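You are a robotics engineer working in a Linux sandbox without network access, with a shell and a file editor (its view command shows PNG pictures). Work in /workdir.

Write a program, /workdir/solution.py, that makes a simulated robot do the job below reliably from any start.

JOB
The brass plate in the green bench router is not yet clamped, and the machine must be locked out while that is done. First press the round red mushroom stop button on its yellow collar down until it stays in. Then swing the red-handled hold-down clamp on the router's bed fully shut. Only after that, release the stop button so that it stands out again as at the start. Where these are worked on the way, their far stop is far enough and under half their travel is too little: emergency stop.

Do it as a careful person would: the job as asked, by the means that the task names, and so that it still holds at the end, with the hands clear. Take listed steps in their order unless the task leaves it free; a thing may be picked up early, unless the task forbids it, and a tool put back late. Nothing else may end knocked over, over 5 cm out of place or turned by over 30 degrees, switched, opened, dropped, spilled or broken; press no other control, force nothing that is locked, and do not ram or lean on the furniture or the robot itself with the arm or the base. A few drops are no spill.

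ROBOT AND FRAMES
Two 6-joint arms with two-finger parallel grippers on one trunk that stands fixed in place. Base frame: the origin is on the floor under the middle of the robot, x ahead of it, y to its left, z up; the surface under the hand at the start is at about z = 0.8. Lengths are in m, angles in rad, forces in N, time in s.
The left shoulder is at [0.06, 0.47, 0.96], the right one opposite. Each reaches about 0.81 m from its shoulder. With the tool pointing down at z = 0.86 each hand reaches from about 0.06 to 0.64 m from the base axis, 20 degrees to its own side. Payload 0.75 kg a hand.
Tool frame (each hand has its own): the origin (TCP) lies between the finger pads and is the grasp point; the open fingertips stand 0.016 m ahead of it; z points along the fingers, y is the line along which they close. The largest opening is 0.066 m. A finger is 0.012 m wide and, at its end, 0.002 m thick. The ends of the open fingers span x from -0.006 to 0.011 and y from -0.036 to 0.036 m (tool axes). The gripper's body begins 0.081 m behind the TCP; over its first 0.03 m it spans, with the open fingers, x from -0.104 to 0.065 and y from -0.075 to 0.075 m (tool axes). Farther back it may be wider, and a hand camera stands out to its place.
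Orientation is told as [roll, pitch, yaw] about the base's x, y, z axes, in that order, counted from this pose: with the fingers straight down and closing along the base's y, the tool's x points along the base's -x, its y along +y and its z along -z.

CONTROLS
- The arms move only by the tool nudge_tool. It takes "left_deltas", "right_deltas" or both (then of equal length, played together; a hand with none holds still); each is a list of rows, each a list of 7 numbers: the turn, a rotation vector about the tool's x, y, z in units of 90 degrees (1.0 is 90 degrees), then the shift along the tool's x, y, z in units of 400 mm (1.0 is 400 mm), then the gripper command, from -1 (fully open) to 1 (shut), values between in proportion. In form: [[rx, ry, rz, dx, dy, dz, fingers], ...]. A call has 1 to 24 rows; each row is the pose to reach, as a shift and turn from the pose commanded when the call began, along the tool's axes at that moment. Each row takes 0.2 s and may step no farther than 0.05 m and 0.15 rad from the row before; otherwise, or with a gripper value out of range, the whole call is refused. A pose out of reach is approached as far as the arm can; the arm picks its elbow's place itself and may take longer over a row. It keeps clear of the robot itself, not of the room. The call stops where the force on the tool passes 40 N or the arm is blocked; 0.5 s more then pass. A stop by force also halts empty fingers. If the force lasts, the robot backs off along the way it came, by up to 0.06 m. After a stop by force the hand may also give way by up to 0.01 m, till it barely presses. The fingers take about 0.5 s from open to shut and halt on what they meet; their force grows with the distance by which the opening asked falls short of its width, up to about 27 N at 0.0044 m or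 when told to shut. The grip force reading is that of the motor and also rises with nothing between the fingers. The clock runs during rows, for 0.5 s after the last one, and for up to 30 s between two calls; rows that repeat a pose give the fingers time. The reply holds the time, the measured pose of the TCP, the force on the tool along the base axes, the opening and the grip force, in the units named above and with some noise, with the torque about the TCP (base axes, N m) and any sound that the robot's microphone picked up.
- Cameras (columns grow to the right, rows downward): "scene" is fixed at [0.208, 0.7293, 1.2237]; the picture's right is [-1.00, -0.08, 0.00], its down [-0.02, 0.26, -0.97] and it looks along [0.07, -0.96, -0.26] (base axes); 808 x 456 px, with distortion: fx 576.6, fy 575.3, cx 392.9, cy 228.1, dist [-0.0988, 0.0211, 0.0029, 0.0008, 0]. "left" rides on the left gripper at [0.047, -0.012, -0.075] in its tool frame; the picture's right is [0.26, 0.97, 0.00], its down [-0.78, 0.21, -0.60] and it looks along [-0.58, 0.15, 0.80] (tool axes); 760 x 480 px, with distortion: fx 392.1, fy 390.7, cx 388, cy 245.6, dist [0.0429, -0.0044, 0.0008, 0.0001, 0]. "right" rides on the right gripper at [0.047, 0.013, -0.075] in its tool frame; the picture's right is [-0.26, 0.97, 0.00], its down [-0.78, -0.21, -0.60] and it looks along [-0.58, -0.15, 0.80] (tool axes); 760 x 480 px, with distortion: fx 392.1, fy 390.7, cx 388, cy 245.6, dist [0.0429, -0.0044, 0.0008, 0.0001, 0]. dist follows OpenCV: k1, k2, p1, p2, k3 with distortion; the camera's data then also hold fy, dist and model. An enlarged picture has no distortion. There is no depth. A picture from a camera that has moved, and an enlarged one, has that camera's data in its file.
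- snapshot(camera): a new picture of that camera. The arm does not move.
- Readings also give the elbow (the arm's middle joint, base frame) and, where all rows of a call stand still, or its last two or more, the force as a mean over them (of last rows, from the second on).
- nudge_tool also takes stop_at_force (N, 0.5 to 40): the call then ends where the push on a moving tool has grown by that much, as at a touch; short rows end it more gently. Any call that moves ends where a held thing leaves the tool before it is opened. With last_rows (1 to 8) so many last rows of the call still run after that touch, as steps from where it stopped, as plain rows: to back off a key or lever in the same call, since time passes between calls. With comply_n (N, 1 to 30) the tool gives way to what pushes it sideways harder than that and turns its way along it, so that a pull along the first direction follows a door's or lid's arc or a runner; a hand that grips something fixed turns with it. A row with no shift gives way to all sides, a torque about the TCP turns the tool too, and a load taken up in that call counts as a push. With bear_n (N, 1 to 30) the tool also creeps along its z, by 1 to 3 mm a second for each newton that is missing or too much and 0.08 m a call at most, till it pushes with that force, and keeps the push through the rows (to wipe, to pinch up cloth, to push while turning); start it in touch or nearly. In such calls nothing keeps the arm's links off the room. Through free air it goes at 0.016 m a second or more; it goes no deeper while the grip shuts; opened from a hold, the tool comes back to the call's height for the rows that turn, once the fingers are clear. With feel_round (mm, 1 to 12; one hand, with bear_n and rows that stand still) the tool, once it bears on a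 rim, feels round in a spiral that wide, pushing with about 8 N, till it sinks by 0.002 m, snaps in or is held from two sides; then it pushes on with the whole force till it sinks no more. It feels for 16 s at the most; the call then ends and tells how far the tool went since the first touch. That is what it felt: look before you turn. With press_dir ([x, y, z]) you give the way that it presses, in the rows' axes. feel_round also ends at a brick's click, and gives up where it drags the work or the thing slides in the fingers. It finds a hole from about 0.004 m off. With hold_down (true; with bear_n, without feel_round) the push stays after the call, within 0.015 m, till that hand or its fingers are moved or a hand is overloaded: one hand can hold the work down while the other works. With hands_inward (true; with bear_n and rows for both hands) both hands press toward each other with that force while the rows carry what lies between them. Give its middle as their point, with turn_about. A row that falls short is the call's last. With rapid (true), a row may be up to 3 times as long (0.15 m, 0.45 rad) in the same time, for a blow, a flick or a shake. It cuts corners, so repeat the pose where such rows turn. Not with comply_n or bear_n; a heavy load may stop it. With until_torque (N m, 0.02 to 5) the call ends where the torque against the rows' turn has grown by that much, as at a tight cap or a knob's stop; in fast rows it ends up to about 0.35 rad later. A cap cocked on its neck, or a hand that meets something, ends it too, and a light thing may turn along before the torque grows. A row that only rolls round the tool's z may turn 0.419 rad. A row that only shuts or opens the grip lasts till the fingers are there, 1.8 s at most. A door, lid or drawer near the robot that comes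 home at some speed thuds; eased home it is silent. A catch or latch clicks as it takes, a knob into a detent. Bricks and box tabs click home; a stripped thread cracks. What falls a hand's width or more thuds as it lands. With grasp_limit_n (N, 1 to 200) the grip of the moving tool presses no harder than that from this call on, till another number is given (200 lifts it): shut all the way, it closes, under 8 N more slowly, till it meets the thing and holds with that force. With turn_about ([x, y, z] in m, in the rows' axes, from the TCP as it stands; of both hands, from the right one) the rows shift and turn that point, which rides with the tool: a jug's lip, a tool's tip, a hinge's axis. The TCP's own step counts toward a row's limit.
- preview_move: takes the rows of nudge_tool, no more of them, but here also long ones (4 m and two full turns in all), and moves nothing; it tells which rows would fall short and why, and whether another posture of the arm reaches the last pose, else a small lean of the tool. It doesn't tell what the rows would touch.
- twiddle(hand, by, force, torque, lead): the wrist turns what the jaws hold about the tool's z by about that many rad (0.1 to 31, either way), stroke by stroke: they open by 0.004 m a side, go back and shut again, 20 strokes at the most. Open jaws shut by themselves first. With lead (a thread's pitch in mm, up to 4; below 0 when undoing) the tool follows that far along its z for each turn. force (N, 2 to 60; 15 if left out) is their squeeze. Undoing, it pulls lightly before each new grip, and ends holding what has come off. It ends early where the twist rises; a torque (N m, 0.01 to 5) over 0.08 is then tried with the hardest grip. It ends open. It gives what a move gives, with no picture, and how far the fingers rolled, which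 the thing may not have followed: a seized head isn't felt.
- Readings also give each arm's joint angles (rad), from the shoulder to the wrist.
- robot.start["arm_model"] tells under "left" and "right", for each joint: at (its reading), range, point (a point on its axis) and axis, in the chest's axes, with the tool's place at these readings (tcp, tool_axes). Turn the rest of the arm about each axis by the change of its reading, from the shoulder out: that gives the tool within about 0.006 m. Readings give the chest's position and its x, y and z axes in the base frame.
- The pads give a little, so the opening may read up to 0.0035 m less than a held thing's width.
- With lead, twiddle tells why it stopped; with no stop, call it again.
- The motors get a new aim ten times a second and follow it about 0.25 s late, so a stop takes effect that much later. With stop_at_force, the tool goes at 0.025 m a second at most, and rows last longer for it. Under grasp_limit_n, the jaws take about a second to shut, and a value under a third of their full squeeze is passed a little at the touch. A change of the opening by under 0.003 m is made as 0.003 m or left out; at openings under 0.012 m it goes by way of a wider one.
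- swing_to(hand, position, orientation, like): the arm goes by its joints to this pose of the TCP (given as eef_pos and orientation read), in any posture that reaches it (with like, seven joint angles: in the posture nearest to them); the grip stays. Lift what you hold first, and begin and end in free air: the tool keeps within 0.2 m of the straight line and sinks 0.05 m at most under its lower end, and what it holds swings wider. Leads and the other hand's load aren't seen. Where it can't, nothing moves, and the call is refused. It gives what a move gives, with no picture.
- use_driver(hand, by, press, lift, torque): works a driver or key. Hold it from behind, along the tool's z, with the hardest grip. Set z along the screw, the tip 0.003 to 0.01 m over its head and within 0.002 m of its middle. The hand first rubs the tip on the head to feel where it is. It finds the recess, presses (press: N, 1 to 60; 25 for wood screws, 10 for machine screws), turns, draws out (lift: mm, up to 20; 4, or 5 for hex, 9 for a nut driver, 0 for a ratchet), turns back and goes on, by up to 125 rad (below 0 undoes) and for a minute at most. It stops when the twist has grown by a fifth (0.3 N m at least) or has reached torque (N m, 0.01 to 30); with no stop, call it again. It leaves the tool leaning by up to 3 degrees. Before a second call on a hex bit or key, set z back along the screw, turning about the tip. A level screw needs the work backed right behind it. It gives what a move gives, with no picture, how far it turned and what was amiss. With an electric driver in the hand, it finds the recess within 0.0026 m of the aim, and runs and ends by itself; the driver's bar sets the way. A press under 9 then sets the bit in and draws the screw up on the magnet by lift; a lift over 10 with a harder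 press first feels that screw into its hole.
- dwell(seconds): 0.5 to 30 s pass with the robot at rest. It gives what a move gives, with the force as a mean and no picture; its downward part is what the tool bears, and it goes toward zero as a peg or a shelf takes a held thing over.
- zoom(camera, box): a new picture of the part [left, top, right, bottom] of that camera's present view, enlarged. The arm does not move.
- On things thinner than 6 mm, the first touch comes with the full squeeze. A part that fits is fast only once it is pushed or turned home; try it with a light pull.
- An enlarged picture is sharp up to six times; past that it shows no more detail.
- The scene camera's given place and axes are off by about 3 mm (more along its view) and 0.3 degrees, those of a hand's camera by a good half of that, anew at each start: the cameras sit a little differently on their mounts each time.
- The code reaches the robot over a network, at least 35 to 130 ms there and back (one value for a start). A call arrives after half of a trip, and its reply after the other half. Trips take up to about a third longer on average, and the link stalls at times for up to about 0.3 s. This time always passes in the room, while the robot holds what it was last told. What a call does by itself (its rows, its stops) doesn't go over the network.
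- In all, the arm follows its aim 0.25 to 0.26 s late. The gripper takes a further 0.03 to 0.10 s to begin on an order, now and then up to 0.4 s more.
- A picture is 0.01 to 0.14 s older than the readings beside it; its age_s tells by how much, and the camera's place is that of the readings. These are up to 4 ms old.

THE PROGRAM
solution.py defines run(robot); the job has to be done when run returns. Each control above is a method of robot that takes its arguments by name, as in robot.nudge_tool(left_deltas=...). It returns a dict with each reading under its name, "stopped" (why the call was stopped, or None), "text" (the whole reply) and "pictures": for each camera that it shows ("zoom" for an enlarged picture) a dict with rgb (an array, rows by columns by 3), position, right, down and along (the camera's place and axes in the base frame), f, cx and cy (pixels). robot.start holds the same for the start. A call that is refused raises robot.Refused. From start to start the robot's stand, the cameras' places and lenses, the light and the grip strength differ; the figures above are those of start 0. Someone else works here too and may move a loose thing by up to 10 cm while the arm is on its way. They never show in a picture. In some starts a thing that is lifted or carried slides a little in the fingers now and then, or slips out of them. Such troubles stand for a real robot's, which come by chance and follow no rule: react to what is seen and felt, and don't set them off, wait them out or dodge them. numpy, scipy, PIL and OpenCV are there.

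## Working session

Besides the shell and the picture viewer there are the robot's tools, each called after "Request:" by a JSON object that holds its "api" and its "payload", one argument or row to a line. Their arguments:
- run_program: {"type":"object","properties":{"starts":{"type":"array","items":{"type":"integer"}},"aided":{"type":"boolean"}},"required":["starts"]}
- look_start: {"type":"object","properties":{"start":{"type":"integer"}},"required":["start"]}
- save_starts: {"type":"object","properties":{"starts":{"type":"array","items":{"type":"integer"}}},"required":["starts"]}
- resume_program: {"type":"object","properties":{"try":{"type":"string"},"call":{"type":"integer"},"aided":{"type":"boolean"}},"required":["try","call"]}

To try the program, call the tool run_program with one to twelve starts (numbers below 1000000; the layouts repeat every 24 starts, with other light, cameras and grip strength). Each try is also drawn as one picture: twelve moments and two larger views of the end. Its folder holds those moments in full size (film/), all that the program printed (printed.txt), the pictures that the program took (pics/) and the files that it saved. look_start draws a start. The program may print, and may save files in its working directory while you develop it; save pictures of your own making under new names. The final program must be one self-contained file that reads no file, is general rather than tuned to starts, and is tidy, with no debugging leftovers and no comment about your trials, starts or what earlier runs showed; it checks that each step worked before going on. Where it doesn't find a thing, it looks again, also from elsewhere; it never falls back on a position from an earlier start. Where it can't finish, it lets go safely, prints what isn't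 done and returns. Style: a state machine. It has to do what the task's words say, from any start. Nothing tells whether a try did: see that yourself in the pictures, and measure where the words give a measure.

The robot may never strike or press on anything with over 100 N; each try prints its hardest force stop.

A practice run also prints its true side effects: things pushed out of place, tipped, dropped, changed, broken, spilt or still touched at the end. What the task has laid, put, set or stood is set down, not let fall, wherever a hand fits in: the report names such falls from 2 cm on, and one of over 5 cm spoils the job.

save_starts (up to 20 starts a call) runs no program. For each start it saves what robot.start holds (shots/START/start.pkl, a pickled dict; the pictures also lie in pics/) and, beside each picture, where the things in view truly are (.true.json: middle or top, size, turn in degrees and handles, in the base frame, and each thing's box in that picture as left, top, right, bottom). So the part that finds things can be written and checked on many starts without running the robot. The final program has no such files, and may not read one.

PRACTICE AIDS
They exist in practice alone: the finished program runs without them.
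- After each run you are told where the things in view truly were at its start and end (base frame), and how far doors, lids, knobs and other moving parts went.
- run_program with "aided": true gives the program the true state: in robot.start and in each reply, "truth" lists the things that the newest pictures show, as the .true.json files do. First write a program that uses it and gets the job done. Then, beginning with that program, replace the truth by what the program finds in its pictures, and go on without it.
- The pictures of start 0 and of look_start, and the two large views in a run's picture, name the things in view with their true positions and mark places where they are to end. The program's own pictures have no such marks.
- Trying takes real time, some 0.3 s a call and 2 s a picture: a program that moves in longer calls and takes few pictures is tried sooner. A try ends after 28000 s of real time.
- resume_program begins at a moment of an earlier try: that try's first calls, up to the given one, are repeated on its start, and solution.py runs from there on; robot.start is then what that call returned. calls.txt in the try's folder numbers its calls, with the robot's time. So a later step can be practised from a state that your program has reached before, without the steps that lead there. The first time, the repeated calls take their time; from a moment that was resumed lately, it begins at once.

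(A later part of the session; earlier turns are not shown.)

Request:
{"api": "run_program", "payload": {
  "starts": [1,2,3,5,6,7,8,10]
}}

```text
start 1: the program ran to its end; ended at 99 s after 121 calls; force stops 0; side effects: none; picture: runs/010_start1/film.png
truly, at the start (base frame, m): emergency stop middle [0.289, -0.221, 0.873], slid to 0.0 (shut 0.0, open 0.006); router hold-down middle [0.42, 0.042, 0.9], turned to 63.0 degrees (shut 0.0, open 63.0); router motor lead middle [0.502, -0.199, 1.079]; router head middle [0.491, -0.16, 1.005], slid to 0.0 (shut 0.0, open 0.038); router head handwheel middle [0.528, -0.16, 1.086], turned to 0.0 degrees (shut 0.0, open 360.0); router power switch middle [0.279, 0.1, 0.86], turned to -0.0 degrees (shut 0.0, open 24.0); hold-down pad middle [0.42, -0.008, 0.903], slid to -0.0 (shut 0.0, open 0.002); hold-down link middle [0.42, 0.021, 0.888], turned to -99.8 degrees (shut 0.0, open -100.0); router chuck middle [0.48, -0.16, 0.949], turned to 0.0 degrees (shut 0.0, open 360.0); hold-down arm middle [0.42, 0.0, 0.887], turned to 80.3 degrees (shut 0.0, open 81.0); router start key middle [0.265, -0.196, 0.857], slid to -0.0 (shut 0.0, open 0.002); router spindle key middle [0.265, -0.166, 0.857], slid to -0.0 (shut 0.0, open 0.002); router collet nut middle [0.48, -0.16, 0.932], turned 90.0 degrees; router carriage middle [0.546, -0.16, 1.013], slid to 0.11 (shut -0.12, open 0.12); router probe key middle [0.265, -0.136, 0.857], slid to -0.0 (shut 0.0, open 0.002); router engraving point middle [0.48, -0.16, 0.919], turned 90.0 degrees
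truly, at the end (base frame, m): emergency stop middle [0.289, -0.221, 0.873], slid to -0.0 (shut 0.0, open 0.006); router hold-down middle [0.42, 0.018, 0.888], turned to -0.0 degrees (shut 0.0, open 63.0); router motor lead middle [0.502, -0.199, 1.079]; router head middle [0.491, -0.16, 1.005], slid to 0.0 (shut 0.0, open 0.038); router head handwheel middle [0.528, -0.16, 1.086], turned to 0.0 degrees (shut 0.0, open 360.0); router power switch middle [0.279, 0.1, 0.86], turned to -0.0 degrees (shut 0.0, open 24.0); router chuck middle [0.48, -0.16, 0.949], turned to 0.0 degrees (shut 0.0, open 360.0); router start key middle [0.265, -0.196, 0.857], slid to -0.0 (shut 0.0, open 0.002); router spindle key middle [0.265, -0.166, 0.857], slid to -0.0 (shut 0.0, open 0.002); hold-down link middle [0.42, 0.008, 0.879], turned to 0.0 degrees (shut 0.0, open -100.0); router collet nut middle [0.48, -0.16, 0.932], turned 90.0 degrees; router carriage middle [0.546, -0.16, 1.013], slid to 0.11 (shut -0.12, open 0.12); router probe key middle [0.265, -0.136, 0.857], slid to -0.0 (shut 0.0, open 0.002); router engraving point middle [0.48, -0.16, 0.919], turned 90.0 degrees; hold-down arm middle [0.42, -0.011, 0.874], turned to 0.0 degrees (shut 0.0, open 81.0); router home key middle [0.265, -0.106, 0.857], slid to -0.0 (shut 0.0, open 0.002)
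truly, parts that move: emergency stop slides from 0 (shut) to 6 (open) mm: 0 at the start, 0 to 6 on the way, -0 at the end; router hold-down turns from 0 (shut) to 63 (open) degrees: 63 at the start, -0 to 63 on the way, -0 at the end; router head slides from 0 (shut) to 38 (open) mm: 0 at the start, 0 to 0 on the way, 0 at the end; router head handwheel turns from 0 (shut) to 360 (open) degrees: 0 at the start, 0 to 0 on the way, 0 at the end; router power switch turns from 0 (shut) to 24 (open) degrees: -0 at the start, -0 to -0 on the way, -0 at the end; hold-down pad slides from 0 (shut) to 2 (open) mm: -0 at the start, -0 to 0.8 on the way, 0.7 at the end; hold-down link turns from 0 (shut) to -100 (open) degrees: -99.8 at the start, -99.8 to 0 on the way, 0 at the end; router chuck turns from 0 (shut) to 360 (open) degrees: 0 at the start, 0 to 0 on the way, 0 at the end
The stop button is 6.3 mm in.
The clamp's handle is 1.5 degrees short of shut.
The stop button is 1.0 mm in.
Done: the clamp was shut under lock-out, and the stop button is released.

start 2: the program ran to its end; ended at 105 s after 123 calls; force stops 0; side effects: none; picture: runs/010_start2/film.png
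truly, at the start (base frame, m): emergency stop middle [0.289, -0.171, 0.873], slid to 0.0 (shut 0.0, open 0.006); router hold-down middle [0.42, 0.092, 0.9], turned to 63.0 degrees (shut 0.0, open 63.0); router motor lead middle [0.502, -0.15, 1.079]; router spindle key middle [0.265, -0.116, 0.857], slid to -0.0 (shut 0.0, open 0.002); router probe key middle [0.265, -0.086, 0.857], slid to -0.0 (shut 0.0, open 0.002); router head middle [0.491, -0.11, 1.005], slid to 0.0 (shut 0.0, open 0.038); router power switch middle [0.279, 0.15, 0.86], turned to -0.0 degrees (shut 0.0, open 24.0); router start key middle [0.265, -0.146, 0.857], slid to -0.0 (shut 0.0, open 0.002); router home key middle [0.265, -0.056, 0.857], slid to -0.0 (shut 0.0, open 0.002); hold-down pad middle [0.42, 0.042, 0.903], slid to -0.0 (shut 0.0, open 0.002); router head handwheel middle [0.528, -0.11, 1.086], turned to 0.0 degrees (shut 0.0, open 360.0); router chuck middle [0.48, -0.11, 0.949], turned to 0.0 degrees (shut 0.0, open 360.0); hold-down link middle [0.42, 0.071, 0.888], turned to -99.8 degrees (shut 0.0, open -100.0); hold-down arm middle [0.42, 0.05, 0.887], turned to 80.3 degrees (shut 0.0, open 81.0); router collet nut middle [0.48, -0.11, 0.932], turned 90.0 degrees; router engraving point middle [0.48, -0.11, 0.919], turned 90.0 degrees
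truly, at the end (base frame, m): emergency stop middle [0.289, -0.171, 0.873], slid to -0.0 (shut 0.0, open 0.006); router hold-down middle [0.42, 0.068, 0.888], turned to -0.0 degrees (shut 0.0, open 63.0); router motor lead middle [0.502, -0.15, 1.079]; router spindle key middle [0.265, -0.116, 0.857], slid to -0.0 (shut 0.0, open 0.002); router head middle [0.491, -0.11, 1.005], slid to 0.0 (shut 0.0, open 0.038); router power switch middle [0.279, 0.15, 0.86], turned to -0.0 degrees (shut 0.0, open 24.0); router probe key middle [0.265, -0.086, 0.857], slid to -0.0 (shut 0.0, open 0.002); router start key middle [0.265, -0.146, 0.857], slid to -0.0 (shut 0.0, open 0.002); router home key middle [0.265, -0.056, 0.857], slid to -0.0 (shut 0.0, open 0.002); router head handwheel middle [0.528, -0.11, 1.086], turned to 0.0 degrees (shut 0.0, open 360.0); router chuck middle [0.48, -0.11, 0.949], turned to 0.0 degrees (shut 0.0, open 360.0); router collet nut middle [0.48, -0.11, 0.932], turned 90.0 degrees; hold-down link middle [0.42, 0.057, 0.879], turned to 0.0 degrees (shut 0.0, open -100.0); router engraving point middle [0.48, -0.11, 0.919], turned 90.0 degrees; hold-down arm middle [0.42, 0.039, 0.874], turned to 0.0 degrees (shut 0.0, open 81.0); router carriage middle [0.546, -0.11, 1.013], slid to 0.11 (shut -0.12, open 0.12)
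truly, parts that move: emergency stop slides from 0 (shut) to 6 (open) mm: 0 at the start, 0 to 6 on the way, -0 at the end; router hold-down turns from 0 (shut) to 63 (open) degrees: 63 at the start, -0 to 63 on the way, -0 at the end; router spindle key slides from 0 (shut) to 2 (open) mm: -0 at the start, -0 to -0 on the way, -0 at the end; router probe key slides from 0 (shut) to 2 (open) mm: -0 at the start, -0 to -0 on the way, -0 at the end; router head slides from 0 (shut) to 38 (open) mm: 0 at the start, 0 to 0 on the way, 0 at the end; router power switch turns from 0 (shut) to 24 (open) degrees: -0 at the start, -0 to -0 on the way, -0 at the end; router start key slides from 0 (shut) to 2 (open) mm: -0 at the start, -0 to -0 on the way, -0 at the end; router home key slides from 0 (shut) to 2 (open) mm: -0 at the start, -0 to -0 on the way, -0 at the end
The stop button is 6.4 mm in.
The clamp's handle is -0.5 degrees short of shut.
The stop button is 0.3 mm in.
Done: the clamp was shut under lock-out, and the stop button is released.

start 3: the program ran to its end; ended at 108 s after 123 calls; force stops 0; side effects: none; picture: runs/010_start3/film.png
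truly, at the start (base frame, m): emergency stop middle [0.289, -0.121, 0.873], slid to 0.0 (shut 0.0, open 0.006); router hold-down middle [0.42, 0.142, 0.9], turned to 63.0 degrees (shut 0.0, open 63.0); router motor lead middle [0.502, -0.099, 1.079]; router head middle [0.491, -0.06, 1.005], slid to 0.0 (shut 0.0, open 0.038); router start key middle [0.265, -0.096, 0.857], slid to -0.0 (shut 0.0, open 0.002); router spindle key middle [0.265, -0.066, 0.857], slid to -0.0 (shut 0.0, open 0.002); router probe key middle [0.265, -0.036, 0.857], slid to -0.0 (shut 0.0, open 0.002); router power switch middle [0.279, 0.2, 0.86], turned to -0.0 degrees (shut 0.0, open 24.0); router head handwheel middle [0.528, -0.06, 1.086], turned to 0.0 degrees (shut 0.0, open 360.0); router chuck middle [0.48, -0.06, 0.949], turned to 0.0 degrees (shut 0.0, open 360.0); router home key middle [0.265, -0.006, 0.857], slid to -0.0 (shut 0.0, open 0.002); hold-down pad middle [0.42, 0.092, 0.903], slid to -0.0 (shut 0.0, open 0.002); router collet nut middle [0.48, -0.06, 0.932], turned 90.0 degrees; hold-down link middle [0.42, 0.121, 0.888], turned to -99.8 degrees (shut 0.0, open -100.0); hold-down arm middle [0.42, 0.1, 0.887], turned to 80.3 degrees (shut 0.0, open 81.0); router engraving point middle [0.48, -0.06, 0.919], turned 90.0 degrees
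truly, at the end (base frame, m): emergency stop middle [0.289, -0.121, 0.873], slid to -0.0 (shut 0.0, open 0.006); router hold-down middle [0.42, 0.118, 0.888], turned to -0.0 degrees (shut 0.0, open 63.0); router motor lead middle [0.502, -0.099, 1.079]; router head middle [0.491, -0.06, 1.005], slid to 0.0 (shut 0.0, open 0.038); router start key middle [0.265, -0.096, 0.857], slid to -0.0 (shut 0.0, open 0.002); router spindle key middle [0.265, -0.066, 0.857], slid to -0.0 (shut 0.0, open 0.002); router probe key middle [0.265, -0.036, 0.857], slid to -0.0 (shut 0.0, open 0.002); router power switch middle [0.279, 0.2, 0.86], turned to -0.0 degrees (shut 0.0, open 24.0); router head handwheel middle [0.528, -0.06, 1.086], turned to 0.0 degrees (shut 0.0, open 360.0); router chuck middle [0.48, -0.06, 0.949], turned to 0.0 degrees (shut 0.0, open 360.0); router home key middle [0.265, -0.006, 0.857], slid to -0.0 (shut 0.0, open 0.002); router collet nut middle [0.48, -0.06, 0.932], turned 90.0 degrees; router engraving point middle [0.48, -0.06, 0.919], turned 90.0 degrees; hold-down link middle [0.42, 0.108, 0.879], turned to 0.0 degrees (shut 0.0, open -100.0); hold-down arm middle [0.42, 0.089, 0.874], turned to 0.0 degrees (shut 0.0, open 81.0); router carriage middle [0.546, -0.06, 1.013], slid to 0.11 (shut -0.12, open 0.12)
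truly, parts that move: emergency stop slides from 0 (shut) to 6 (open) mm: 0 at the start, 0 to 6 on the way, -0 at the end; router hold-down turns from 0 (shut) to 63 (open) degrees: 63 at the start, -0 to 63 on the way, -0 at the end; router head slides from 0 (shut) to 38 (open) mm: 0 at the start, 0 to 0 on the way, 0 at the end; router start key slides from 0 (shut) to 2 (open) mm: -0 at the start, -0 to -0 on the way, -0 at the end; router spindle key slides from 0 (shut) to 2 (open) mm: -0 at the start, -0 to -0 on the way, -0 at the end; router probe key slides from 0 (shut) to 2 (open) mm: -0 at the start, -0 to -0 on the way, -0 at the end; router power switch turns from 0 (shut) to 24 (open) degrees: -0 at the start, -0 to -0 on the way, -0 at the end; router head handwheel turns from 0 (shut) to 360 (open) degrees: 0 at the start, 0 to 0 on the way, 0 at the end
The stop button is 4.2 mm in.
The clamp's handle is 2.8 degrees short of shut.
The stop button is -1.8 mm in.
Done: the clamp was shut under lock-out, and the stop button is released.

start 5: the program ran to its end; ended at 112 s after 124 calls; force stops 0; side effects: none; picture: runs/010_start5/film.png
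truly, at the start (base frame, m): emergency stop middle [0.289, -0.171, 0.873], slid to 0.0 (shut 0.0, open 0.006); router hold-down middle [0.42, 0.092, 0.9], turned to 63.0 degrees (shut 0.0, open 63.0); router power switch middle [0.279, 0.15, 0.86], turned to -0.0 degrees (shut 0.0, open 24.0); router motor lead middle [0.502, -0.15, 1.079]; hold-down pad middle [0.42, 0.042, 0.903], slid to -0.0 (shut 0.0, open 0.002); router head middle [0.491, -0.11, 1.005], slid to 0.0 (shut 0.0, open 0.038); hold-down link middle [0.42, 0.071, 0.888], turned to -99.8 degrees (shut 0.0, open -100.0); hold-down arm middle [0.42, 0.05, 0.887], turned to 80.3 degrees (shut 0.0, open 81.0); router spindle key middle [0.265, -0.116, 0.857], slid to -0.0 (shut 0.0, open 0.002); router head handwheel middle [0.528, -0.11, 1.086], turned to 0.0 degrees (shut 0.0, open 360.0); router probe key middle [0.265, -0.086, 0.857], slid to -0.0 (shut 0.0, open 0.002); router start key middle [0.265, -0.146, 0.857], slid to -0.0 (shut 0.0, open 0.002); router home key middle [0.265, -0.056, 0.857], slid to -0.0 (shut 0.0, open 0.002); router chuck middle [0.48, -0.11, 0.949], turned to 0.0 degrees (shut 0.0, open 360.0); router collet nut middle [0.48, -0.11, 0.932], turned 90.0 degrees; brass blank middle [0.42, 0.0, 0.866], turned -90.0 degrees
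truly, at the end (base frame, m): emergency stop middle [0.289, -0.171, 0.873], slid to 0.0 (shut 0.0, open 0.006); router hold-down middle [0.42, 0.068, 0.888], turned to -0.0 degrees (shut 0.0, open 63.0); router motor lead middle [0.502, -0.15, 1.079]; router power switch middle [0.279, 0.15, 0.86], turned to -0.0 degrees (shut 0.0, open 24.0); router head middle [0.491, -0.11, 1.005], slid to 0.0 (shut 0.0, open 0.038); router head handwheel middle [0.528, -0.11, 1.086], turned to 0.0 degrees (shut 0.0, open 360.0); router spindle key middle [0.265, -0.116, 0.857], slid to -0.0 (shut 0.0, open 0.002); router start key middle [0.265, -0.146, 0.857], slid to -0.0 (shut 0.0, open 0.002); router probe key middle [0.265, -0.086, 0.857], slid to -0.0 (shut 0.0, open 0.002); hold-down link middle [0.42, 0.057, 0.879], turned to 0.0 degrees (shut 0.0, open -100.0); router home key middle [0.265, -0.056, 0.857], slid to -0.0 (shut 0.0, open 0.002); hold-down arm middle [0.42, 0.039, 0.874], turned to 0.0 degrees (shut 0.0, open 81.0); router chuck middle [0.48, -0.11, 0.949], turned to 0.0 degrees (shut 0.0, open 360.0); router collet nut middle [0.48, -0.11, 0.932], turned 90.0 degrees; brass blank middle [0.42, 0.0, 0.866], turned -90.0 degrees; router engraving point middle [0.48, -0.11, 0.919], turned 90.0 degrees
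truly, parts that move: emergency stop slides from 0 (shut) to 6 (open) mm: 0 at the start, 0 to 6 on the way, 0 at the end; router hold-down turns from 0 (shut) to 63 (open) degrees: 63 at the start, -0 to 63 on the way, -0 at the end; router power switch turns from 0 (shut) to 24 (open) degrees: -0 at the start, -0 to -0 on the way, -0 at the end; hold-down pad slides from 0 (shut) to 2 (open) mm: -0 at the start, -0 to 1 on the way, 0.7 at the end; router head slides from 0 (shut) to 38 (open) mm: 0 at the start, 0 to 0 on the way, 0 at the end; hold-down link turns from 0 (shut) to -100 (open) degrees: -99.8 at the start, -99.8 to 0 on the way, 0 at the end; hold-down arm turns from 0 (shut) to 81 (open) degrees: 80.3 at the start, -0.6 to 80.3 on the way, 0 at the end; router spindle key slides from 0 (shut) to 2 (open) mm: -0 at the start, -0 to -0 on the way, -0 at the end
The stop button is 4.5 mm in.
The clamp's handle is -0.5 degrees short of shut.
The stop button is -0.1 mm in.
Done: the clamp was shut under lock-out, and the stop button is released.

start 6: the program ran to its end; ended at 100 s after 127 calls; force stops 0; side effects: none; picture: runs/010_start6/film.png
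truly, at the start (base frame, m): emergency stop middle [0.289, -0.121, 0.873], slid to 0.0 (shut 0.0, open 0.006); router hold-down middle [0.42, 0.142, 0.9], turned to 63.0 degrees (shut 0.0, open 63.0); router motor lead middle [0.502, -0.1, 1.079]; router head middle [0.491, -0.06, 1.005], slid to 0.0 (shut 0.0, open 0.038); router start key middle [0.265, -0.096, 0.857], slid to -0.0 (shut 0.0, open 0.002); router spindle key middle [0.265, -0.066, 0.857], slid to -0.0 (shut 0.0, open 0.002); router probe key middle [0.265, -0.036, 0.857], slid to -0.0 (shut 0.0, open 0.002); router head handwheel middle [0.528, -0.06, 1.086], turned to 0.0 degrees (shut 0.0, open 360.0); router power switch middle [0.279, 0.2, 0.86], turned to -0.0 degrees (shut 0.0, open 24.0); router chuck middle [0.48, -0.06, 0.949], turned to 0.0 degrees (shut 0.0, open 360.0); hold-down pad middle [0.42, 0.092, 0.903], slid to -0.0 (shut 0.0, open 0.002); router home key middle [0.265, -0.006, 0.857], slid to -0.0 (shut 0.0, open 0.002); router collet nut middle [0.48, -0.06, 0.932], turned 90.0 degrees; hold-down link middle [0.42, 0.121, 0.888], turned to -99.8 degrees (shut 0.0, open -100.0); hold-down arm middle [0.42, 0.1, 0.887], turned to 80.3 degrees (shut 0.0, open 81.0); router engraving point middle [0.48, -0.06, 0.919], turned 90.0 degrees
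truly, at the end (base frame, m): emergency stop middle [0.289, -0.121, 0.873], slid to -0.0 (shut 0.0, open 0.006); router hold-down middle [0.42, 0.118, 0.888], turned to -0.0 degrees (shut 0.0, open 63.0); router motor lead middle [0.502, -0.1, 1.079]; router head middle [0.491, -0.06, 1.005], slid to 0.0 (shut 0.0, open 0.038); router start key middle [0.265, -0.096, 0.857], slid to -0.0 (shut 0.0, open 0.002); router spindle key middle [0.265, -0.066, 0.857], slid to -0.0 (shut 0.0, open 0.002); router head handwheel middle [0.528, -0.06, 1.086], turned to 0.0 degrees (shut 0.0, open 360.0); router probe key middle [0.265, -0.036, 0.857], slid to -0.0 (shut 0.0, open 0.002); router power switch middle [0.279, 0.2, 0.86], turned to -0.0 degrees (shut 0.0, open 24.0); router chuck middle [0.48, -0.06, 0.949], turned to 0.0 degrees (shut 0.0, open 360.0); router home key middle [0.265, -0.006, 0.857], slid to -0.0 (shut 0.0, open 0.002); router collet nut middle [0.48, -0.06, 0.932], turned 90.0 degrees; router engraving point middle [0.48, -0.06, 0.919], turned 90.0 degrees; hold-down link middle [0.42, 0.107, 0.879], turned to 0.0 degrees (shut 0.0, open -100.0); hold-down arm middle [0.42, 0.089, 0.874], turned to 0.0 degrees (shut 0.0, open 81.0); router carriage middle [0.546, -0.06, 1.013], slid to 0.11 (shut -0.12, open 0.12)
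truly, parts that move: emergency stop slides from 0 (shut) to 6 (open) mm: 0 at the start, 0 to 6 on the way, -0 at the end; router hold-down turns from 0 (shut) to 63 (open) degrees: 63 at the start, -0 to 63 on the way, -0 at the end; router head slides from 0 (shut) to 38 (open) mm: 0 at the start, 0 to 0 on the way, 0 at the end; router start key slides from 0 (shut) to 2 (open) mm: -0 at the start, -0 to -0 on the way, -0 at the end; router spindle key slides from 0 (shut) to 2 (open) mm: -0 at the start, -0 to -0 on the way, -0 at the end; router probe key slides from 0 (shut) to 2 (open) mm: -0 at the start, -0 to -0 on the way, -0 at the end; router head handwheel turns from 0 (shut) to 360 (open) degrees: 0 at the start, 0 to 0 on the way, 0 at the end; router power switch turns from 0 (shut) to 24 (open) degrees: -0 at the start, -0 to -0 on the way, -0 at the end
The stop button is 6.0 mm in.
The clamp's handle is 0.3 degrees short of shut.
The stop button is 0.1 mm in.
Done: the clamp was shut under lock-out, and the stop button is released.

start 7: the program ran to its end; ended at 98 s after 122 calls; force stops 0; side effects: none; picture: runs/010_start7/film.png
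truly, at the start (base frame, m): emergency stop middle [0.289, -0.221, 0.873], slid to 0.0 (shut 0.0, open 0.006); router hold-down middle [0.42, 0.042, 0.9], turned to 63.0 degrees (shut 0.0, open 63.0); router motor lead middle [0.502, -0.199, 1.079]; router head middle [0.491, -0.16, 1.005], slid to 0.0 (shut 0.0, open 0.038); router head handwheel middle [0.528, -0.16, 1.086], turned to 0.0 degrees (shut 0.0, open 360.0); router chuck middle [0.48, -0.16, 0.949], turned to 0.0 degrees (shut 0.0, open 360.0); router power switch middle [0.279, 0.1, 0.86], turned to -0.0 degrees (shut 0.0, open 24.0); router collet nut middle [0.48, -0.16, 0.932], turned 90.0 degrees; router start key middle [0.265, -0.196, 0.857], slid to -0.0 (shut 0.0, open 0.002); router spindle key middle [0.265, -0.166, 0.857], slid to -0.0 (shut 0.0, open 0.002); router engraving point middle [0.48, -0.16, 0.919], turned 90.0 degrees; router probe key middle [0.265, -0.136, 0.857], slid to -0.0 (shut 0.0, open 0.002); router carriage middle [0.546, -0.16, 1.013], slid to 0.11 (shut -0.12, open 0.12); router home key middle [0.265, -0.106, 0.857], slid to -0.0 (shut 0.0, open 0.002); hold-down link middle [0.42, 0.021, 0.888], turned to -99.8 degrees (shut 0.0, open -100.0); hold-down arm middle [0.42, 0.0, 0.887], turned to 80.3 degrees (shut 0.0, open 81.0)
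truly, at the end (base frame, m): emergency stop middle [0.289, -0.221, 0.873], slid to -0.0 (shut 0.0, open 0.006); router hold-down middle [0.42, 0.018, 0.888], turned to -0.0 degrees (shut 0.0, open 63.0); router motor lead middle [0.502, -0.199, 1.079]; router head middle [0.491, -0.16, 1.005], slid to 0.0 (shut 0.0, open 0.038); router head handwheel middle [0.528, -0.16, 1.086], turned to 0.0 degrees (shut 0.0, open 360.0); router chuck middle [0.48, -0.16, 0.949], turned to 0.0 degrees (shut 0.0, open 360.0); router power switch middle [0.279, 0.1, 0.86], turned to -0.0 degrees (shut 0.0, open 24.0); router collet nut middle [0.48, -0.16, 0.932], turned 90.0 degrees; router start key middle [0.265, -0.196, 0.857], slid to -0.0 (shut 0.0, open 0.002); router spindle key middle [0.265, -0.166, 0.857], slid to -0.0 (shut 0.0, open 0.002); router engraving point middle [0.48, -0.16, 0.919], turned 90.0 degrees; router probe key middle [0.265, -0.136, 0.857], slid to -0.0 (shut 0.0, open 0.002); router carriage middle [0.546, -0.16, 1.013], slid to 0.11 (shut -0.12, open 0.12); router home key middle [0.265, -0.106, 0.857], slid to -0.0 (shut 0.0, open 0.002); router carriage handwheel middle [0.555, -0.154, 1.0], turned to 9900.0 degrees (shut 0.0, open 360.0); hold-down link middle [0.42, 0.008, 0.879], turned to 0.0 degrees (shut 0.0, open -100.0)
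truly, parts that move: emergency stop slides from 0 (shut) to 6 (open) mm: 0 at the start, 0 to 6 on the way, -0 at the end; router hold-down turns from 0 (shut) to 63 (open) degrees: 63 at the start, -0 to 63 on the way, -0 at the end; router head slides from 0 (shut) to 38 (open) mm: 0 at the start, 0 to 0 on the way, 0 at the end; router head handwheel turns from 0 (shut) to 360 (open) degrees: 0 at the start, 0 to 0 on the way, 0 at the end; router chuck turns from 0 (shut) to 360 (open) degrees: 0 at the start, 0 to 0 on the way, 0 at the end; router power switch turns from 0 (shut) to 24 (open) degrees: -0 at the start, -0 to -0 on the way, -0 at the end; router start key slides from 0 (shut) to 2 (open) mm: -0 at the start, -0 to -0 on the way, -0 at the end; router spindle key slides from 0 (shut) to 2 (open) mm: -0 at the start, -0 to -0 on the way, -0 at the end
The stop button is 5.8 mm in.
The clamp's handle is -0.8 degrees short of shut.
The stop button is -0.0 mm in.
Done: the clamp was shut under lock-out, and the stop button is released.

start 8: the program ran to its end; ended at 101 s after 122 calls; force stops 0; side effects: none; picture: runs/010_start8/film.png
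truly, at the start (base frame, m): emergency stop middle [0.289, -0.171, 0.873], slid to 0.0 (shut 0.0, open 0.006); router hold-down middle [0.42, 0.092, 0.9], turned to 63.0 degrees (shut 0.0, open 63.0); router power switch middle [0.279, 0.15, 0.86], turned to -0.0 degrees (shut 0.0, open 24.0); router motor lead middle [0.502, -0.15, 1.079]; router head middle [0.491, -0.11, 1.005], slid to 0.0 (shut 0.0, open 0.038); hold-down pad middle [0.42, 0.042, 0.903], slid to -0.0 (shut 0.0, open 0.002); router spindle key middle [0.265, -0.116, 0.857], slid to -0.0 (shut 0.0, open 0.002); router head handwheel middle [0.528, -0.11, 1.086], turned to 0.0 degrees (shut 0.0, open 360.0); router probe key middle [0.265, -0.086, 0.857], slid to -0.0 (shut 0.0, open 0.002); hold-down link middle [0.42, 0.071, 0.888], turned to -99.8 degrees (shut 0.0, open -100.0); router start key middle [0.265, -0.146, 0.857], slid to -0.0 (shut 0.0, open 0.002); router home key middle [0.265, -0.056, 0.857], slid to -0.0 (shut 0.0, open 0.002); hold-down arm middle [0.42, 0.05, 0.887], turned to 80.3 degrees (shut 0.0, open 81.0); router chuck middle [0.48, -0.11, 0.949], turned to 0.0 degrees (shut 0.0, open 360.0); router collet nut middle [0.48, -0.11, 0.932], turned 90.0 degrees; router engraving point middle [0.48, -0.11, 0.919], turned 90.0 degrees
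truly, at the end (base frame, m): emergency stop middle [0.289, -0.171, 0.873], slid to -0.0 (shut 0.0, open 0.006); router hold-down middle [0.42, 0.068, 0.888], turned to -0.0 degrees (shut 0.0, open 63.0); router power switch middle [0.279, 0.15, 0.86], turned to -0.0 degrees (shut 0.0, open 24.0); router motor lead middle [0.502, -0.15, 1.079]; router head middle [0.491, -0.11, 1.005], slid to 0.0 (shut 0.0, open 0.038); router spindle key middle [0.265, -0.116, 0.857], slid to -0.0 (shut 0.0, open 0.002); router head handwheel middle [0.528, -0.11, 1.086], turned to 0.0 degrees (shut 0.0, open 360.0); router probe key middle [0.265, -0.086, 0.857], slid to -0.0 (shut 0.0, open 0.002); router start key middle [0.265, -0.146, 0.857], slid to -0.0 (shut 0.0, open 0.002); router home key middle [0.265, -0.056, 0.857], slid to -0.0 (shut 0.0, open 0.002); hold-down link middle [0.42, 0.057, 0.879], turned to 0.0 degrees (shut 0.0, open -100.0); router chuck middle [0.48, -0.11, 0.949], turned to 0.0 degrees (shut 0.0, open 360.0); hold-down arm middle [0.42, 0.039, 0.874], turned to 0.0 degrees (shut 0.0, open 81.0); router collet nut middle [0.48, -0.11, 0.932], turned 90.0 degrees; router engraving point middle [0.48, -0.11, 0.919], turned 90.0 degrees; brass blank middle [0.42, 0.0, 0.866], turned -90.0 degrees
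truly, parts that move: emergency stop slides from 0 (shut) to 6 (open) mm: 0 at the start, 0 to 6 on the way, -0 at the end; router hold-down turns from 0 (shut) to 63 (open) degrees: 63 at the start, -0 to 63 on the way, -0 at the end; router power switch turns from 0 (shut) to 24 (open) degrees: -0 at the start, -0 to -0 on the way, -0 at the end; router head slides from 0 (shut) to 38 (open) mm: 0 at the start, 0 to 0 on the way, 0 at the end; hold-down pad slides from 0 (shut) to 2 (open) mm: -0 at the start, -0 to 0.7 on the way, 0.7 at the end; router spindle key slides from 0 (shut) to 2 (open) mm: -0 at the start, -0 to -0 on the way, -0 at the end; router head handwheel turns from 0 (shut) to 360 (open) degrees: 0 at the start, 0 to 0 on the way, 0 at the end; router probe key slides from 0 (shut) to 2 (open) mm: -0 at the start, -0 to -0 on the way, -0 at the end
The stop button is 4.4 mm in.
The clamp's handle is -1.1 degrees short of shut.
The stop button is -1.4 mm in.
Done: the clamp was shut under lock-out, and the stop button is released.

start 10: the program ran to its end; ended at 108 s after 127 calls; force stops 0; side effects: none; picture: runs/010_start10/film.png
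truly, at the start (base frame, m): emergency stop middle [0.289, -0.221, 0.873], slid to 0.0 (shut 0.0, open 0.006); router hold-down middle [0.42, 0.042, 0.9], turned to 63.0 degrees (shut 0.0, open 63.0); router motor lead middle [0.502, -0.199, 1.079]; router head middle [0.491, -0.16, 1.005], slid to 0.0 (shut 0.0, open 0.038); router head handwheel middle [0.528, -0.16, 1.086], turned to 0.0 degrees (shut 0.0, open 360.0); router chuck middle [0.48, -0.16, 0.949], turned to 0.0 degrees (shut 0.0, open 360.0); router power switch middle [0.279, 0.1, 0.86], turned to -0.0 degrees (shut 0.0, open 24.0); hold-down pad middle [0.42, -0.008, 0.903], slid to -0.0 (shut 0.0, open 0.002); router collet nut middle [0.48, -0.16, 0.932], turned 90.0 degrees; hold-down link middle [0.42, 0.021, 0.888], turned to -99.8 degrees (shut 0.0, open -100.0); hold-down arm middle [0.42, 0.0, 0.887], turned to 80.3 degrees (shut 0.0, open 81.0); router start key middle [0.265, -0.196, 0.857], slid to -0.0 (shut 0.0, open 0.002); router engraving point middle [0.48, -0.16, 0.919], turned 90.0 degrees; router carriage middle [0.546, -0.16, 1.013], slid to 0.11 (shut -0.12, open 0.12); router spindle key middle [0.265, -0.166, 0.857], slid to -0.0 (shut 0.0, open 0.002); router carriage handwheel middle [0.555, -0.154, 1.0], turned to 9900.0 degrees (shut 0.0, open 360.0)
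truly, at the end (base frame, m): emergency stop middle [0.289, -0.221, 0.873], slid to -0.0 (shut 0.0, open 0.006); router hold-down middle [0.42, 0.018, 0.888], turned to -0.0 degrees (shut 0.0, open 63.0); router motor lead middle [0.502, -0.199, 1.079]; router head middle [0.491, -0.16, 1.005], slid to 0.0 (shut 0.0, open 0.038); router head handwheel middle [0.528, -0.16, 1.086], turned to 0.0 degrees (shut 0.0, open 360.0); router chuck middle [0.48, -0.16, 0.949], turned to 0.0 degrees (shut 0.0, open 360.0); router collet nut middle [0.48, -0.16, 0.932], turned 90.0 degrees; router power switch middle [0.279, 0.1, 0.86], turned to -0.0 degrees (shut 0.0, open 24.0); router start key middle [0.265, -0.196, 0.857], slid to -0.0 (shut 0.0, open 0.002); router engraving point middle [0.48, -0.16, 0.919], turned 90.0 degrees; router carriage middle [0.546, -0.16, 1.013], slid to 0.11 (shut -0.12, open 0.12); router spindle key middle [0.265, -0.166, 0.857], slid to -0.0 (shut 0.0, open 0.002); hold-down link middle [0.42, 0.008, 0.879], turned to 0.0 degrees (shut 0.0, open -100.0); router carriage handwheel middle [0.555, -0.154, 1.0], turned to 9900.0 degrees (shut 0.0, open 360.0); router probe key middle [0.265, -0.136, 0.857], slid to -0.0 (shut 0.0, open 0.002); hold-down arm middle [0.42, -0.011, 0.874], turned to 0.0 degrees (shut 0.0, open 81.0)
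truly, parts that move: emergency stop slides from 0 (shut) to 6 (open) mm: 0 at the start, 0 to 6 on the way, -0 at the end; router hold-down turns from 0 (shut) to 63 (open) degrees: 63 at the start, -0 to 63 on the way, -0 at the end; router head slides from 0 (shut) to 38 (open) mm: 0 at the start, 0 to 0 on the way, 0 at the end; router head handwheel turns from 0 (shut) to 360 (open) degrees: 0 at the start, 0 to 0 on the way, 0 at the end; router chuck turns from 0 (shut) to 360 (open) degrees: 0 at the start, 0 to 0 on the way, 0 at the end; router power switch turns from 0 (shut) to 24 (open) degrees: -0 at the start, -0 to -0 on the way, -0 at the end; hold-down pad slides from 0 (shut) to 2 (open) mm: -0 at the start, -0 to 1 on the way, 0.7 at the end; hold-down link turns from 0 (shut) to -100 (open) degrees: -99.8 at the start, -99.8 to 0 on the way, 0 at the end
The stop button is 6.0 mm in.
The clamp's handle is 0.3 degrees short of shut.
The stop button is 0.3 mm in.
Done: the clamp was shut under lock-out, and the stop button is released.
```

```bash
cd /workdir && ls && cat build.sh && cat part_vision.py
```

```text
__pycache__
build.sh
dev_util.py
dims.py
exp.py
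lib0.py
overlay.py
part_dev.py
part_motion.py
part_vision.py
pics
runs
shots
solution.py
start0
stats.py
t_vis.py
#!/bin/bash
cd /workdir
if [ "$1" = final ]; then cat part_vision.py part_motion.py > solution.py; else cat part_vision.py part_motion.py part_dev.py $1 > solution.py; fi
python3 -m py_compile solution.py
"""Lock the router out, shut its hold-down clamp, and release the lock-out.

The right hand presses the mushroom button in and later pulls it out; the left hand
pushes the clamp's handle through its arc. Both parts are located with the hand cameras,
by fitting their outlines, and are measured again after each step to see that it worked.
"""
from dataclasses import dataclass

import cv2
import numpy as np
from scipy.optimize import least_squares
from scipy.spatial import cKDTree
from scipy.spatial.transform import Rotation

UP = np.array([0.0, 0.0, 1.0])

# The gripper (m).
FINGERS_DOWN = np.diag([-1.0, 1.0, -1.0])
FULL_OPENING = 0.066
TIP_AHEAD = 0.016

# The stop button (m): circles as (radius, depth under the cap's top).
CAP_CIRCLES = ((0.010, 0.0), (0.014, 0.004), (0.0136, 0.009))
CAP_RADIUS = 0.014
COLLAR_CIRCLES = ((0.015, 0.016), (0.015, 0.022))
BUTTON_TRAVEL = 0.006

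# The clamp's handle (m, rad): a cross bar on a lever that leans toward the plate to shut.
BAR_RADIUS = 0.005
BAR_LENGTH = 0.044
LEVER_LENGTH = 0.0303
LEAN_OPEN = np.radians(-7.6)
LEAN_SHUT = np.radians(55.4)
PUSH_TILT = np.radians(40)

_ANGLES = np.linspace(0.0, 2 * np.pi, 48, endpoint=False)
UNIT_CIRCLE = np.column_stack([np.cos(_ANGLES), np.sin(_ANGLES)])


class StepFailed(Exception):
    """A step of the job cannot be done."""


def unit(vector):
    return np.asarray(vector, float) / np.linalg.norm(vector)


# ---------------------------------------------------------------- seeing

class View:
    """A picture with its camera. 'Flat' points are free of distortion, in pixels."""

    def __init__(self, picture):
        self.rgb = cv2.GaussianBlur(np.asarray(picture["rgb"], np.float32), (0, 0), 0.7)
        self.height, self.width = self.rgb.shape[:2]
        self.origin = np.asarray(picture["position"], float)
        self.axes = np.column_stack([picture[k] for k in ("right", "down", "along")])
        self.f = float(picture["f"])
        self.matrix = np.array([[self.f, 0.0, picture["cx"]],
                                [0.0, picture.get("fy", self.f), picture["cy"]],
                                [0.0, 0.0, 1.0]])
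        self.dist = np.asarray(picture.get("dist", np.zeros(5)), float)

    def flatten(self, pixels):
        pixels = np.asarray(pixels, float).reshape(-1, 1, 2)
        return cv2.undistortPoints(pixels, self.matrix, self.dist)[:, 0] * self.f

    def ray(self, flat):
        """The direction of a flat point, scaled to one unit of depth."""
        return self.axes @ np.append(np.asarray(flat) / self.f, 1.0)

    def flat_of(self, points):
        local = (points - self.origin) @ self.axes
        return self.f * local[:, :2] / np.maximum(local[:, 2:], 0.01)

    def pixels_of(self, points):
        local = (points - self.origin) @ self.axes
        return cv2.projectPoints(local, np.zeros(3), np.zeros(3), self.matrix, self.dist)[0][:, 0]

    def region(self, points):
        """The mask of the convex shape that these points span."""
        mask = np.zeros((self.height, self.width), np.uint8)
        corners = np.round(np.clip(self.pixels_of(points), -1e4, 1e4)).astype(np.int32)
        cv2.fillConvexPoly(mask, cv2.convexHull(corners), 1)
        return mask > 0

    def red_contours(self):
        """Outlines of red patches, from a strict to a lenient idea of red."""
        red, green, blue = np.moveaxis(self.rgb, 2, 0)
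        redness = (red - np.maximum(green, blue) - 0.5 * np.maximum(green - blue, 0)) / (red + 25)
        kernel = np.ones((3, 3), np.uint8)
        for level in (0.48, 0.38, 0.28):
            mask = cv2.morphologyEx((redness > level).astype(np.uint8), cv2.MORPH_OPEN, kernel)
            mask = cv2.morphologyEx(mask, cv2.MORPH_CLOSE, kernel)
            found, _ = cv2.findContours(mask, cv2.RETR_EXTERNAL, cv2.CHAIN_APPROX_NONE)
            for contour in sorted(found, key=cv2.contourArea, reverse=True)[:8]:
                if cv2.contourArea(contour) > (self.f / 40) ** 2:
                    yield contour[:, 0]

    def yellow(self):
        red, green, blue = np.moveaxis(self.rgb, 2, 0)
        return (green > 0.55 * red) & (green < 1.1 * red) & (green - blue > 0.45 * green + 5)


def circles(top, profile):
    """Points on level circles under a point."""
    return np.vstack([top + np.column_stack([radius * UNIT_CIRCLE, np.full(len(UNIT_CIRCLE), -depth)])
                      for radius, depth in profile])


class Button:
    """The mushroom cap. Its pose is the middle of its top."""
    name = "stop button"

    @staticmethod
    def points(pose):
        return circles(pose[:3], CAP_CIRCLES)

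    @staticmethod
    def guess(view, contour):
        filled = np.zeros((view.height, view.width), np.uint8)
        cv2.fillPoly(filled, [contour], 1)
        _, radius, _, centre = cv2.minMaxLoc(cv2.distanceTransform(np.pad(filled, 1), cv2.DIST_L2, 5))
        ray = view.ray(view.flatten(np.array(centre) - 1)[0])
        return view.origin + ray * CAP_RADIUS * view.f / radius + 0.005 * UP

    @staticmethod
    def strain(pose):
        return []

    @classmethod
    def confirmed(cls, view, pose):
        """A yellow collar shows beside the cap."""
        cap = view.region(cls.points(pose))
        beside = view.region(circles(pose[:3], COLLAR_CIRCLES)) & ~cap
        return (view.yellow() & beside).sum() > max(0.1 * beside.sum(), 0.01 * cap.sum())


class Handle:
    """The clamp's cross bar. Its pose is its middle, its heading and its slope."""
    name = "clamp handle"

    @staticmethod
    def axis(pose):
        heading, slope = pose[3:]
        return np.array([np.cos(heading) * np.cos(slope), np.sin(heading) * np.cos(slope), np.sin(slope)])

    @classmethod
    def points(cls, pose):
        axis = cls.axis(pose)
        side = unit(np.cross(UP, axis))
        ring = BAR_RADIUS * UNIT_CIRCLE @ np.array([side, np.cross(axis, side)])
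        return np.vstack([pose[:3] + ring + end * axis * BAR_LENGTH / 2 for end in (-1, 1)])

    @staticmethod
    def guess(view, contour):
        centre, sides, angle = cv2.minAreaRect(view.flatten(contour).astype(np.float32))
        angle = np.radians(angle + (90 if sides[1] > sides[0] else 0))
        half = np.array([np.cos(angle), np.sin(angle)]) * (max(sides) - 0.3 * min(sides)) / 2
        rays = [view.ray(np.array(centre) + end * half) for end in (-1, 1)]
        first, second = (ray / max(-ray[2], 0.05) for ray in rays)
        span = second - first
        middle = view.origin + (first + second) / 2 * BAR_LENGTH / np.linalg.norm(span)
        return np.append(middle, [np.arctan2(span[1], span[0]), 0.0])

    @staticmethod
    def strain(pose):
        """The bar lies level, as far as the hand's lean is known."""
        return [pose[4] / np.radians(3)]

    @staticmethod
    def confirmed(view, pose):
        return abs(pose[4]) < np.radians(15)


@dataclass
class Sighting:
    """A part's pose, and the share of its outline that the picture bears out."""
    pose: np.ndarray
    support: float


def fit_outline(view, part, contour):
    """Pose the part so that its outline lies on the contour; stray stretches count little."""
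    inside = ((contour > 0) & (contour < [view.width - 1, view.height - 1])).all(axis=1)
    if inside.sum() < 20:
        return None
    edge = view.flatten(contour[inside])
    sample = edge[::max(1, len(edge) // 150)]
    pose = part.guess(view, contour)
    pixels_per_mm = 0.001 * view.f / np.linalg.norm(pose[:3] - view.origin)

    def outline(pose):
        return cv2.convexHull(view.flat_of(part.points(pose)).astype(np.float32))[:, 0].astype(float)

    def misfit(pose, tolerance):
        corners = outline(pose)
        sides = np.roll(corners, -1, axis=0) - corners
        normals = sides[:, ::-1] * [1, -1] / np.maximum(np.linalg.norm(sides, axis=1), 1e-9)[:, None]
        outside = (sample @ normals.T - (corners * normals).sum(axis=1)).max(axis=1) + 0.5
        softened = np.sign(outside) * np.sqrt(np.log1p((outside / tolerance) ** 2) * 12 / len(sample))
        return np.append(softened, part.strain(pose))

    def slopes(pose, tolerance):
        steps = np.diag([2e-5, 2e-5, 2e-5, 1e-3, 1e-3][:len(pose)])
        here = misfit(pose, tolerance)
        return np.column_stack([(misfit(pose + step, tolerance) - here) / step.sum() for step in steps])

    for tolerance in (1.5 * pixels_per_mm, max(0.7, 0.15 * pixels_per_mm)):
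        pose = least_squares(misfit, pose, slopes, args=(tolerance,), x_scale="jac", max_nfev=25).x
    corners = outline(pose)
    corners = np.vstack([corners, corners[0]])
    run = np.append(0, np.cumsum(np.linalg.norm(np.diff(corners, axis=0), axis=1)))
    marks = np.linspace(0, run[-1], 100, endpoint=False)
    rim = np.column_stack([np.interp(marks, run, corners[:, k]) for k in (0, 1)])
    gaps, _ = cKDTree(edge).query(rim)
    return Sighting(pose, float(np.mean(gaps < 1.0 + 0.4 * pixels_per_mm)))


def detect(view, part, plausible, least_support):
    """The best sighting of the part at a plausible place, or None."""
    fits = (fit_outline(view, part, contour) for contour in view.red_contours())
    good = [fit for fit in fits if fit and fit.support >= least_support
            and plausible(fit.pose[:3]) and part.confirmed(view, fit.pose)]
    return max(good, key=lambda fit: fit.support, default=None)
```

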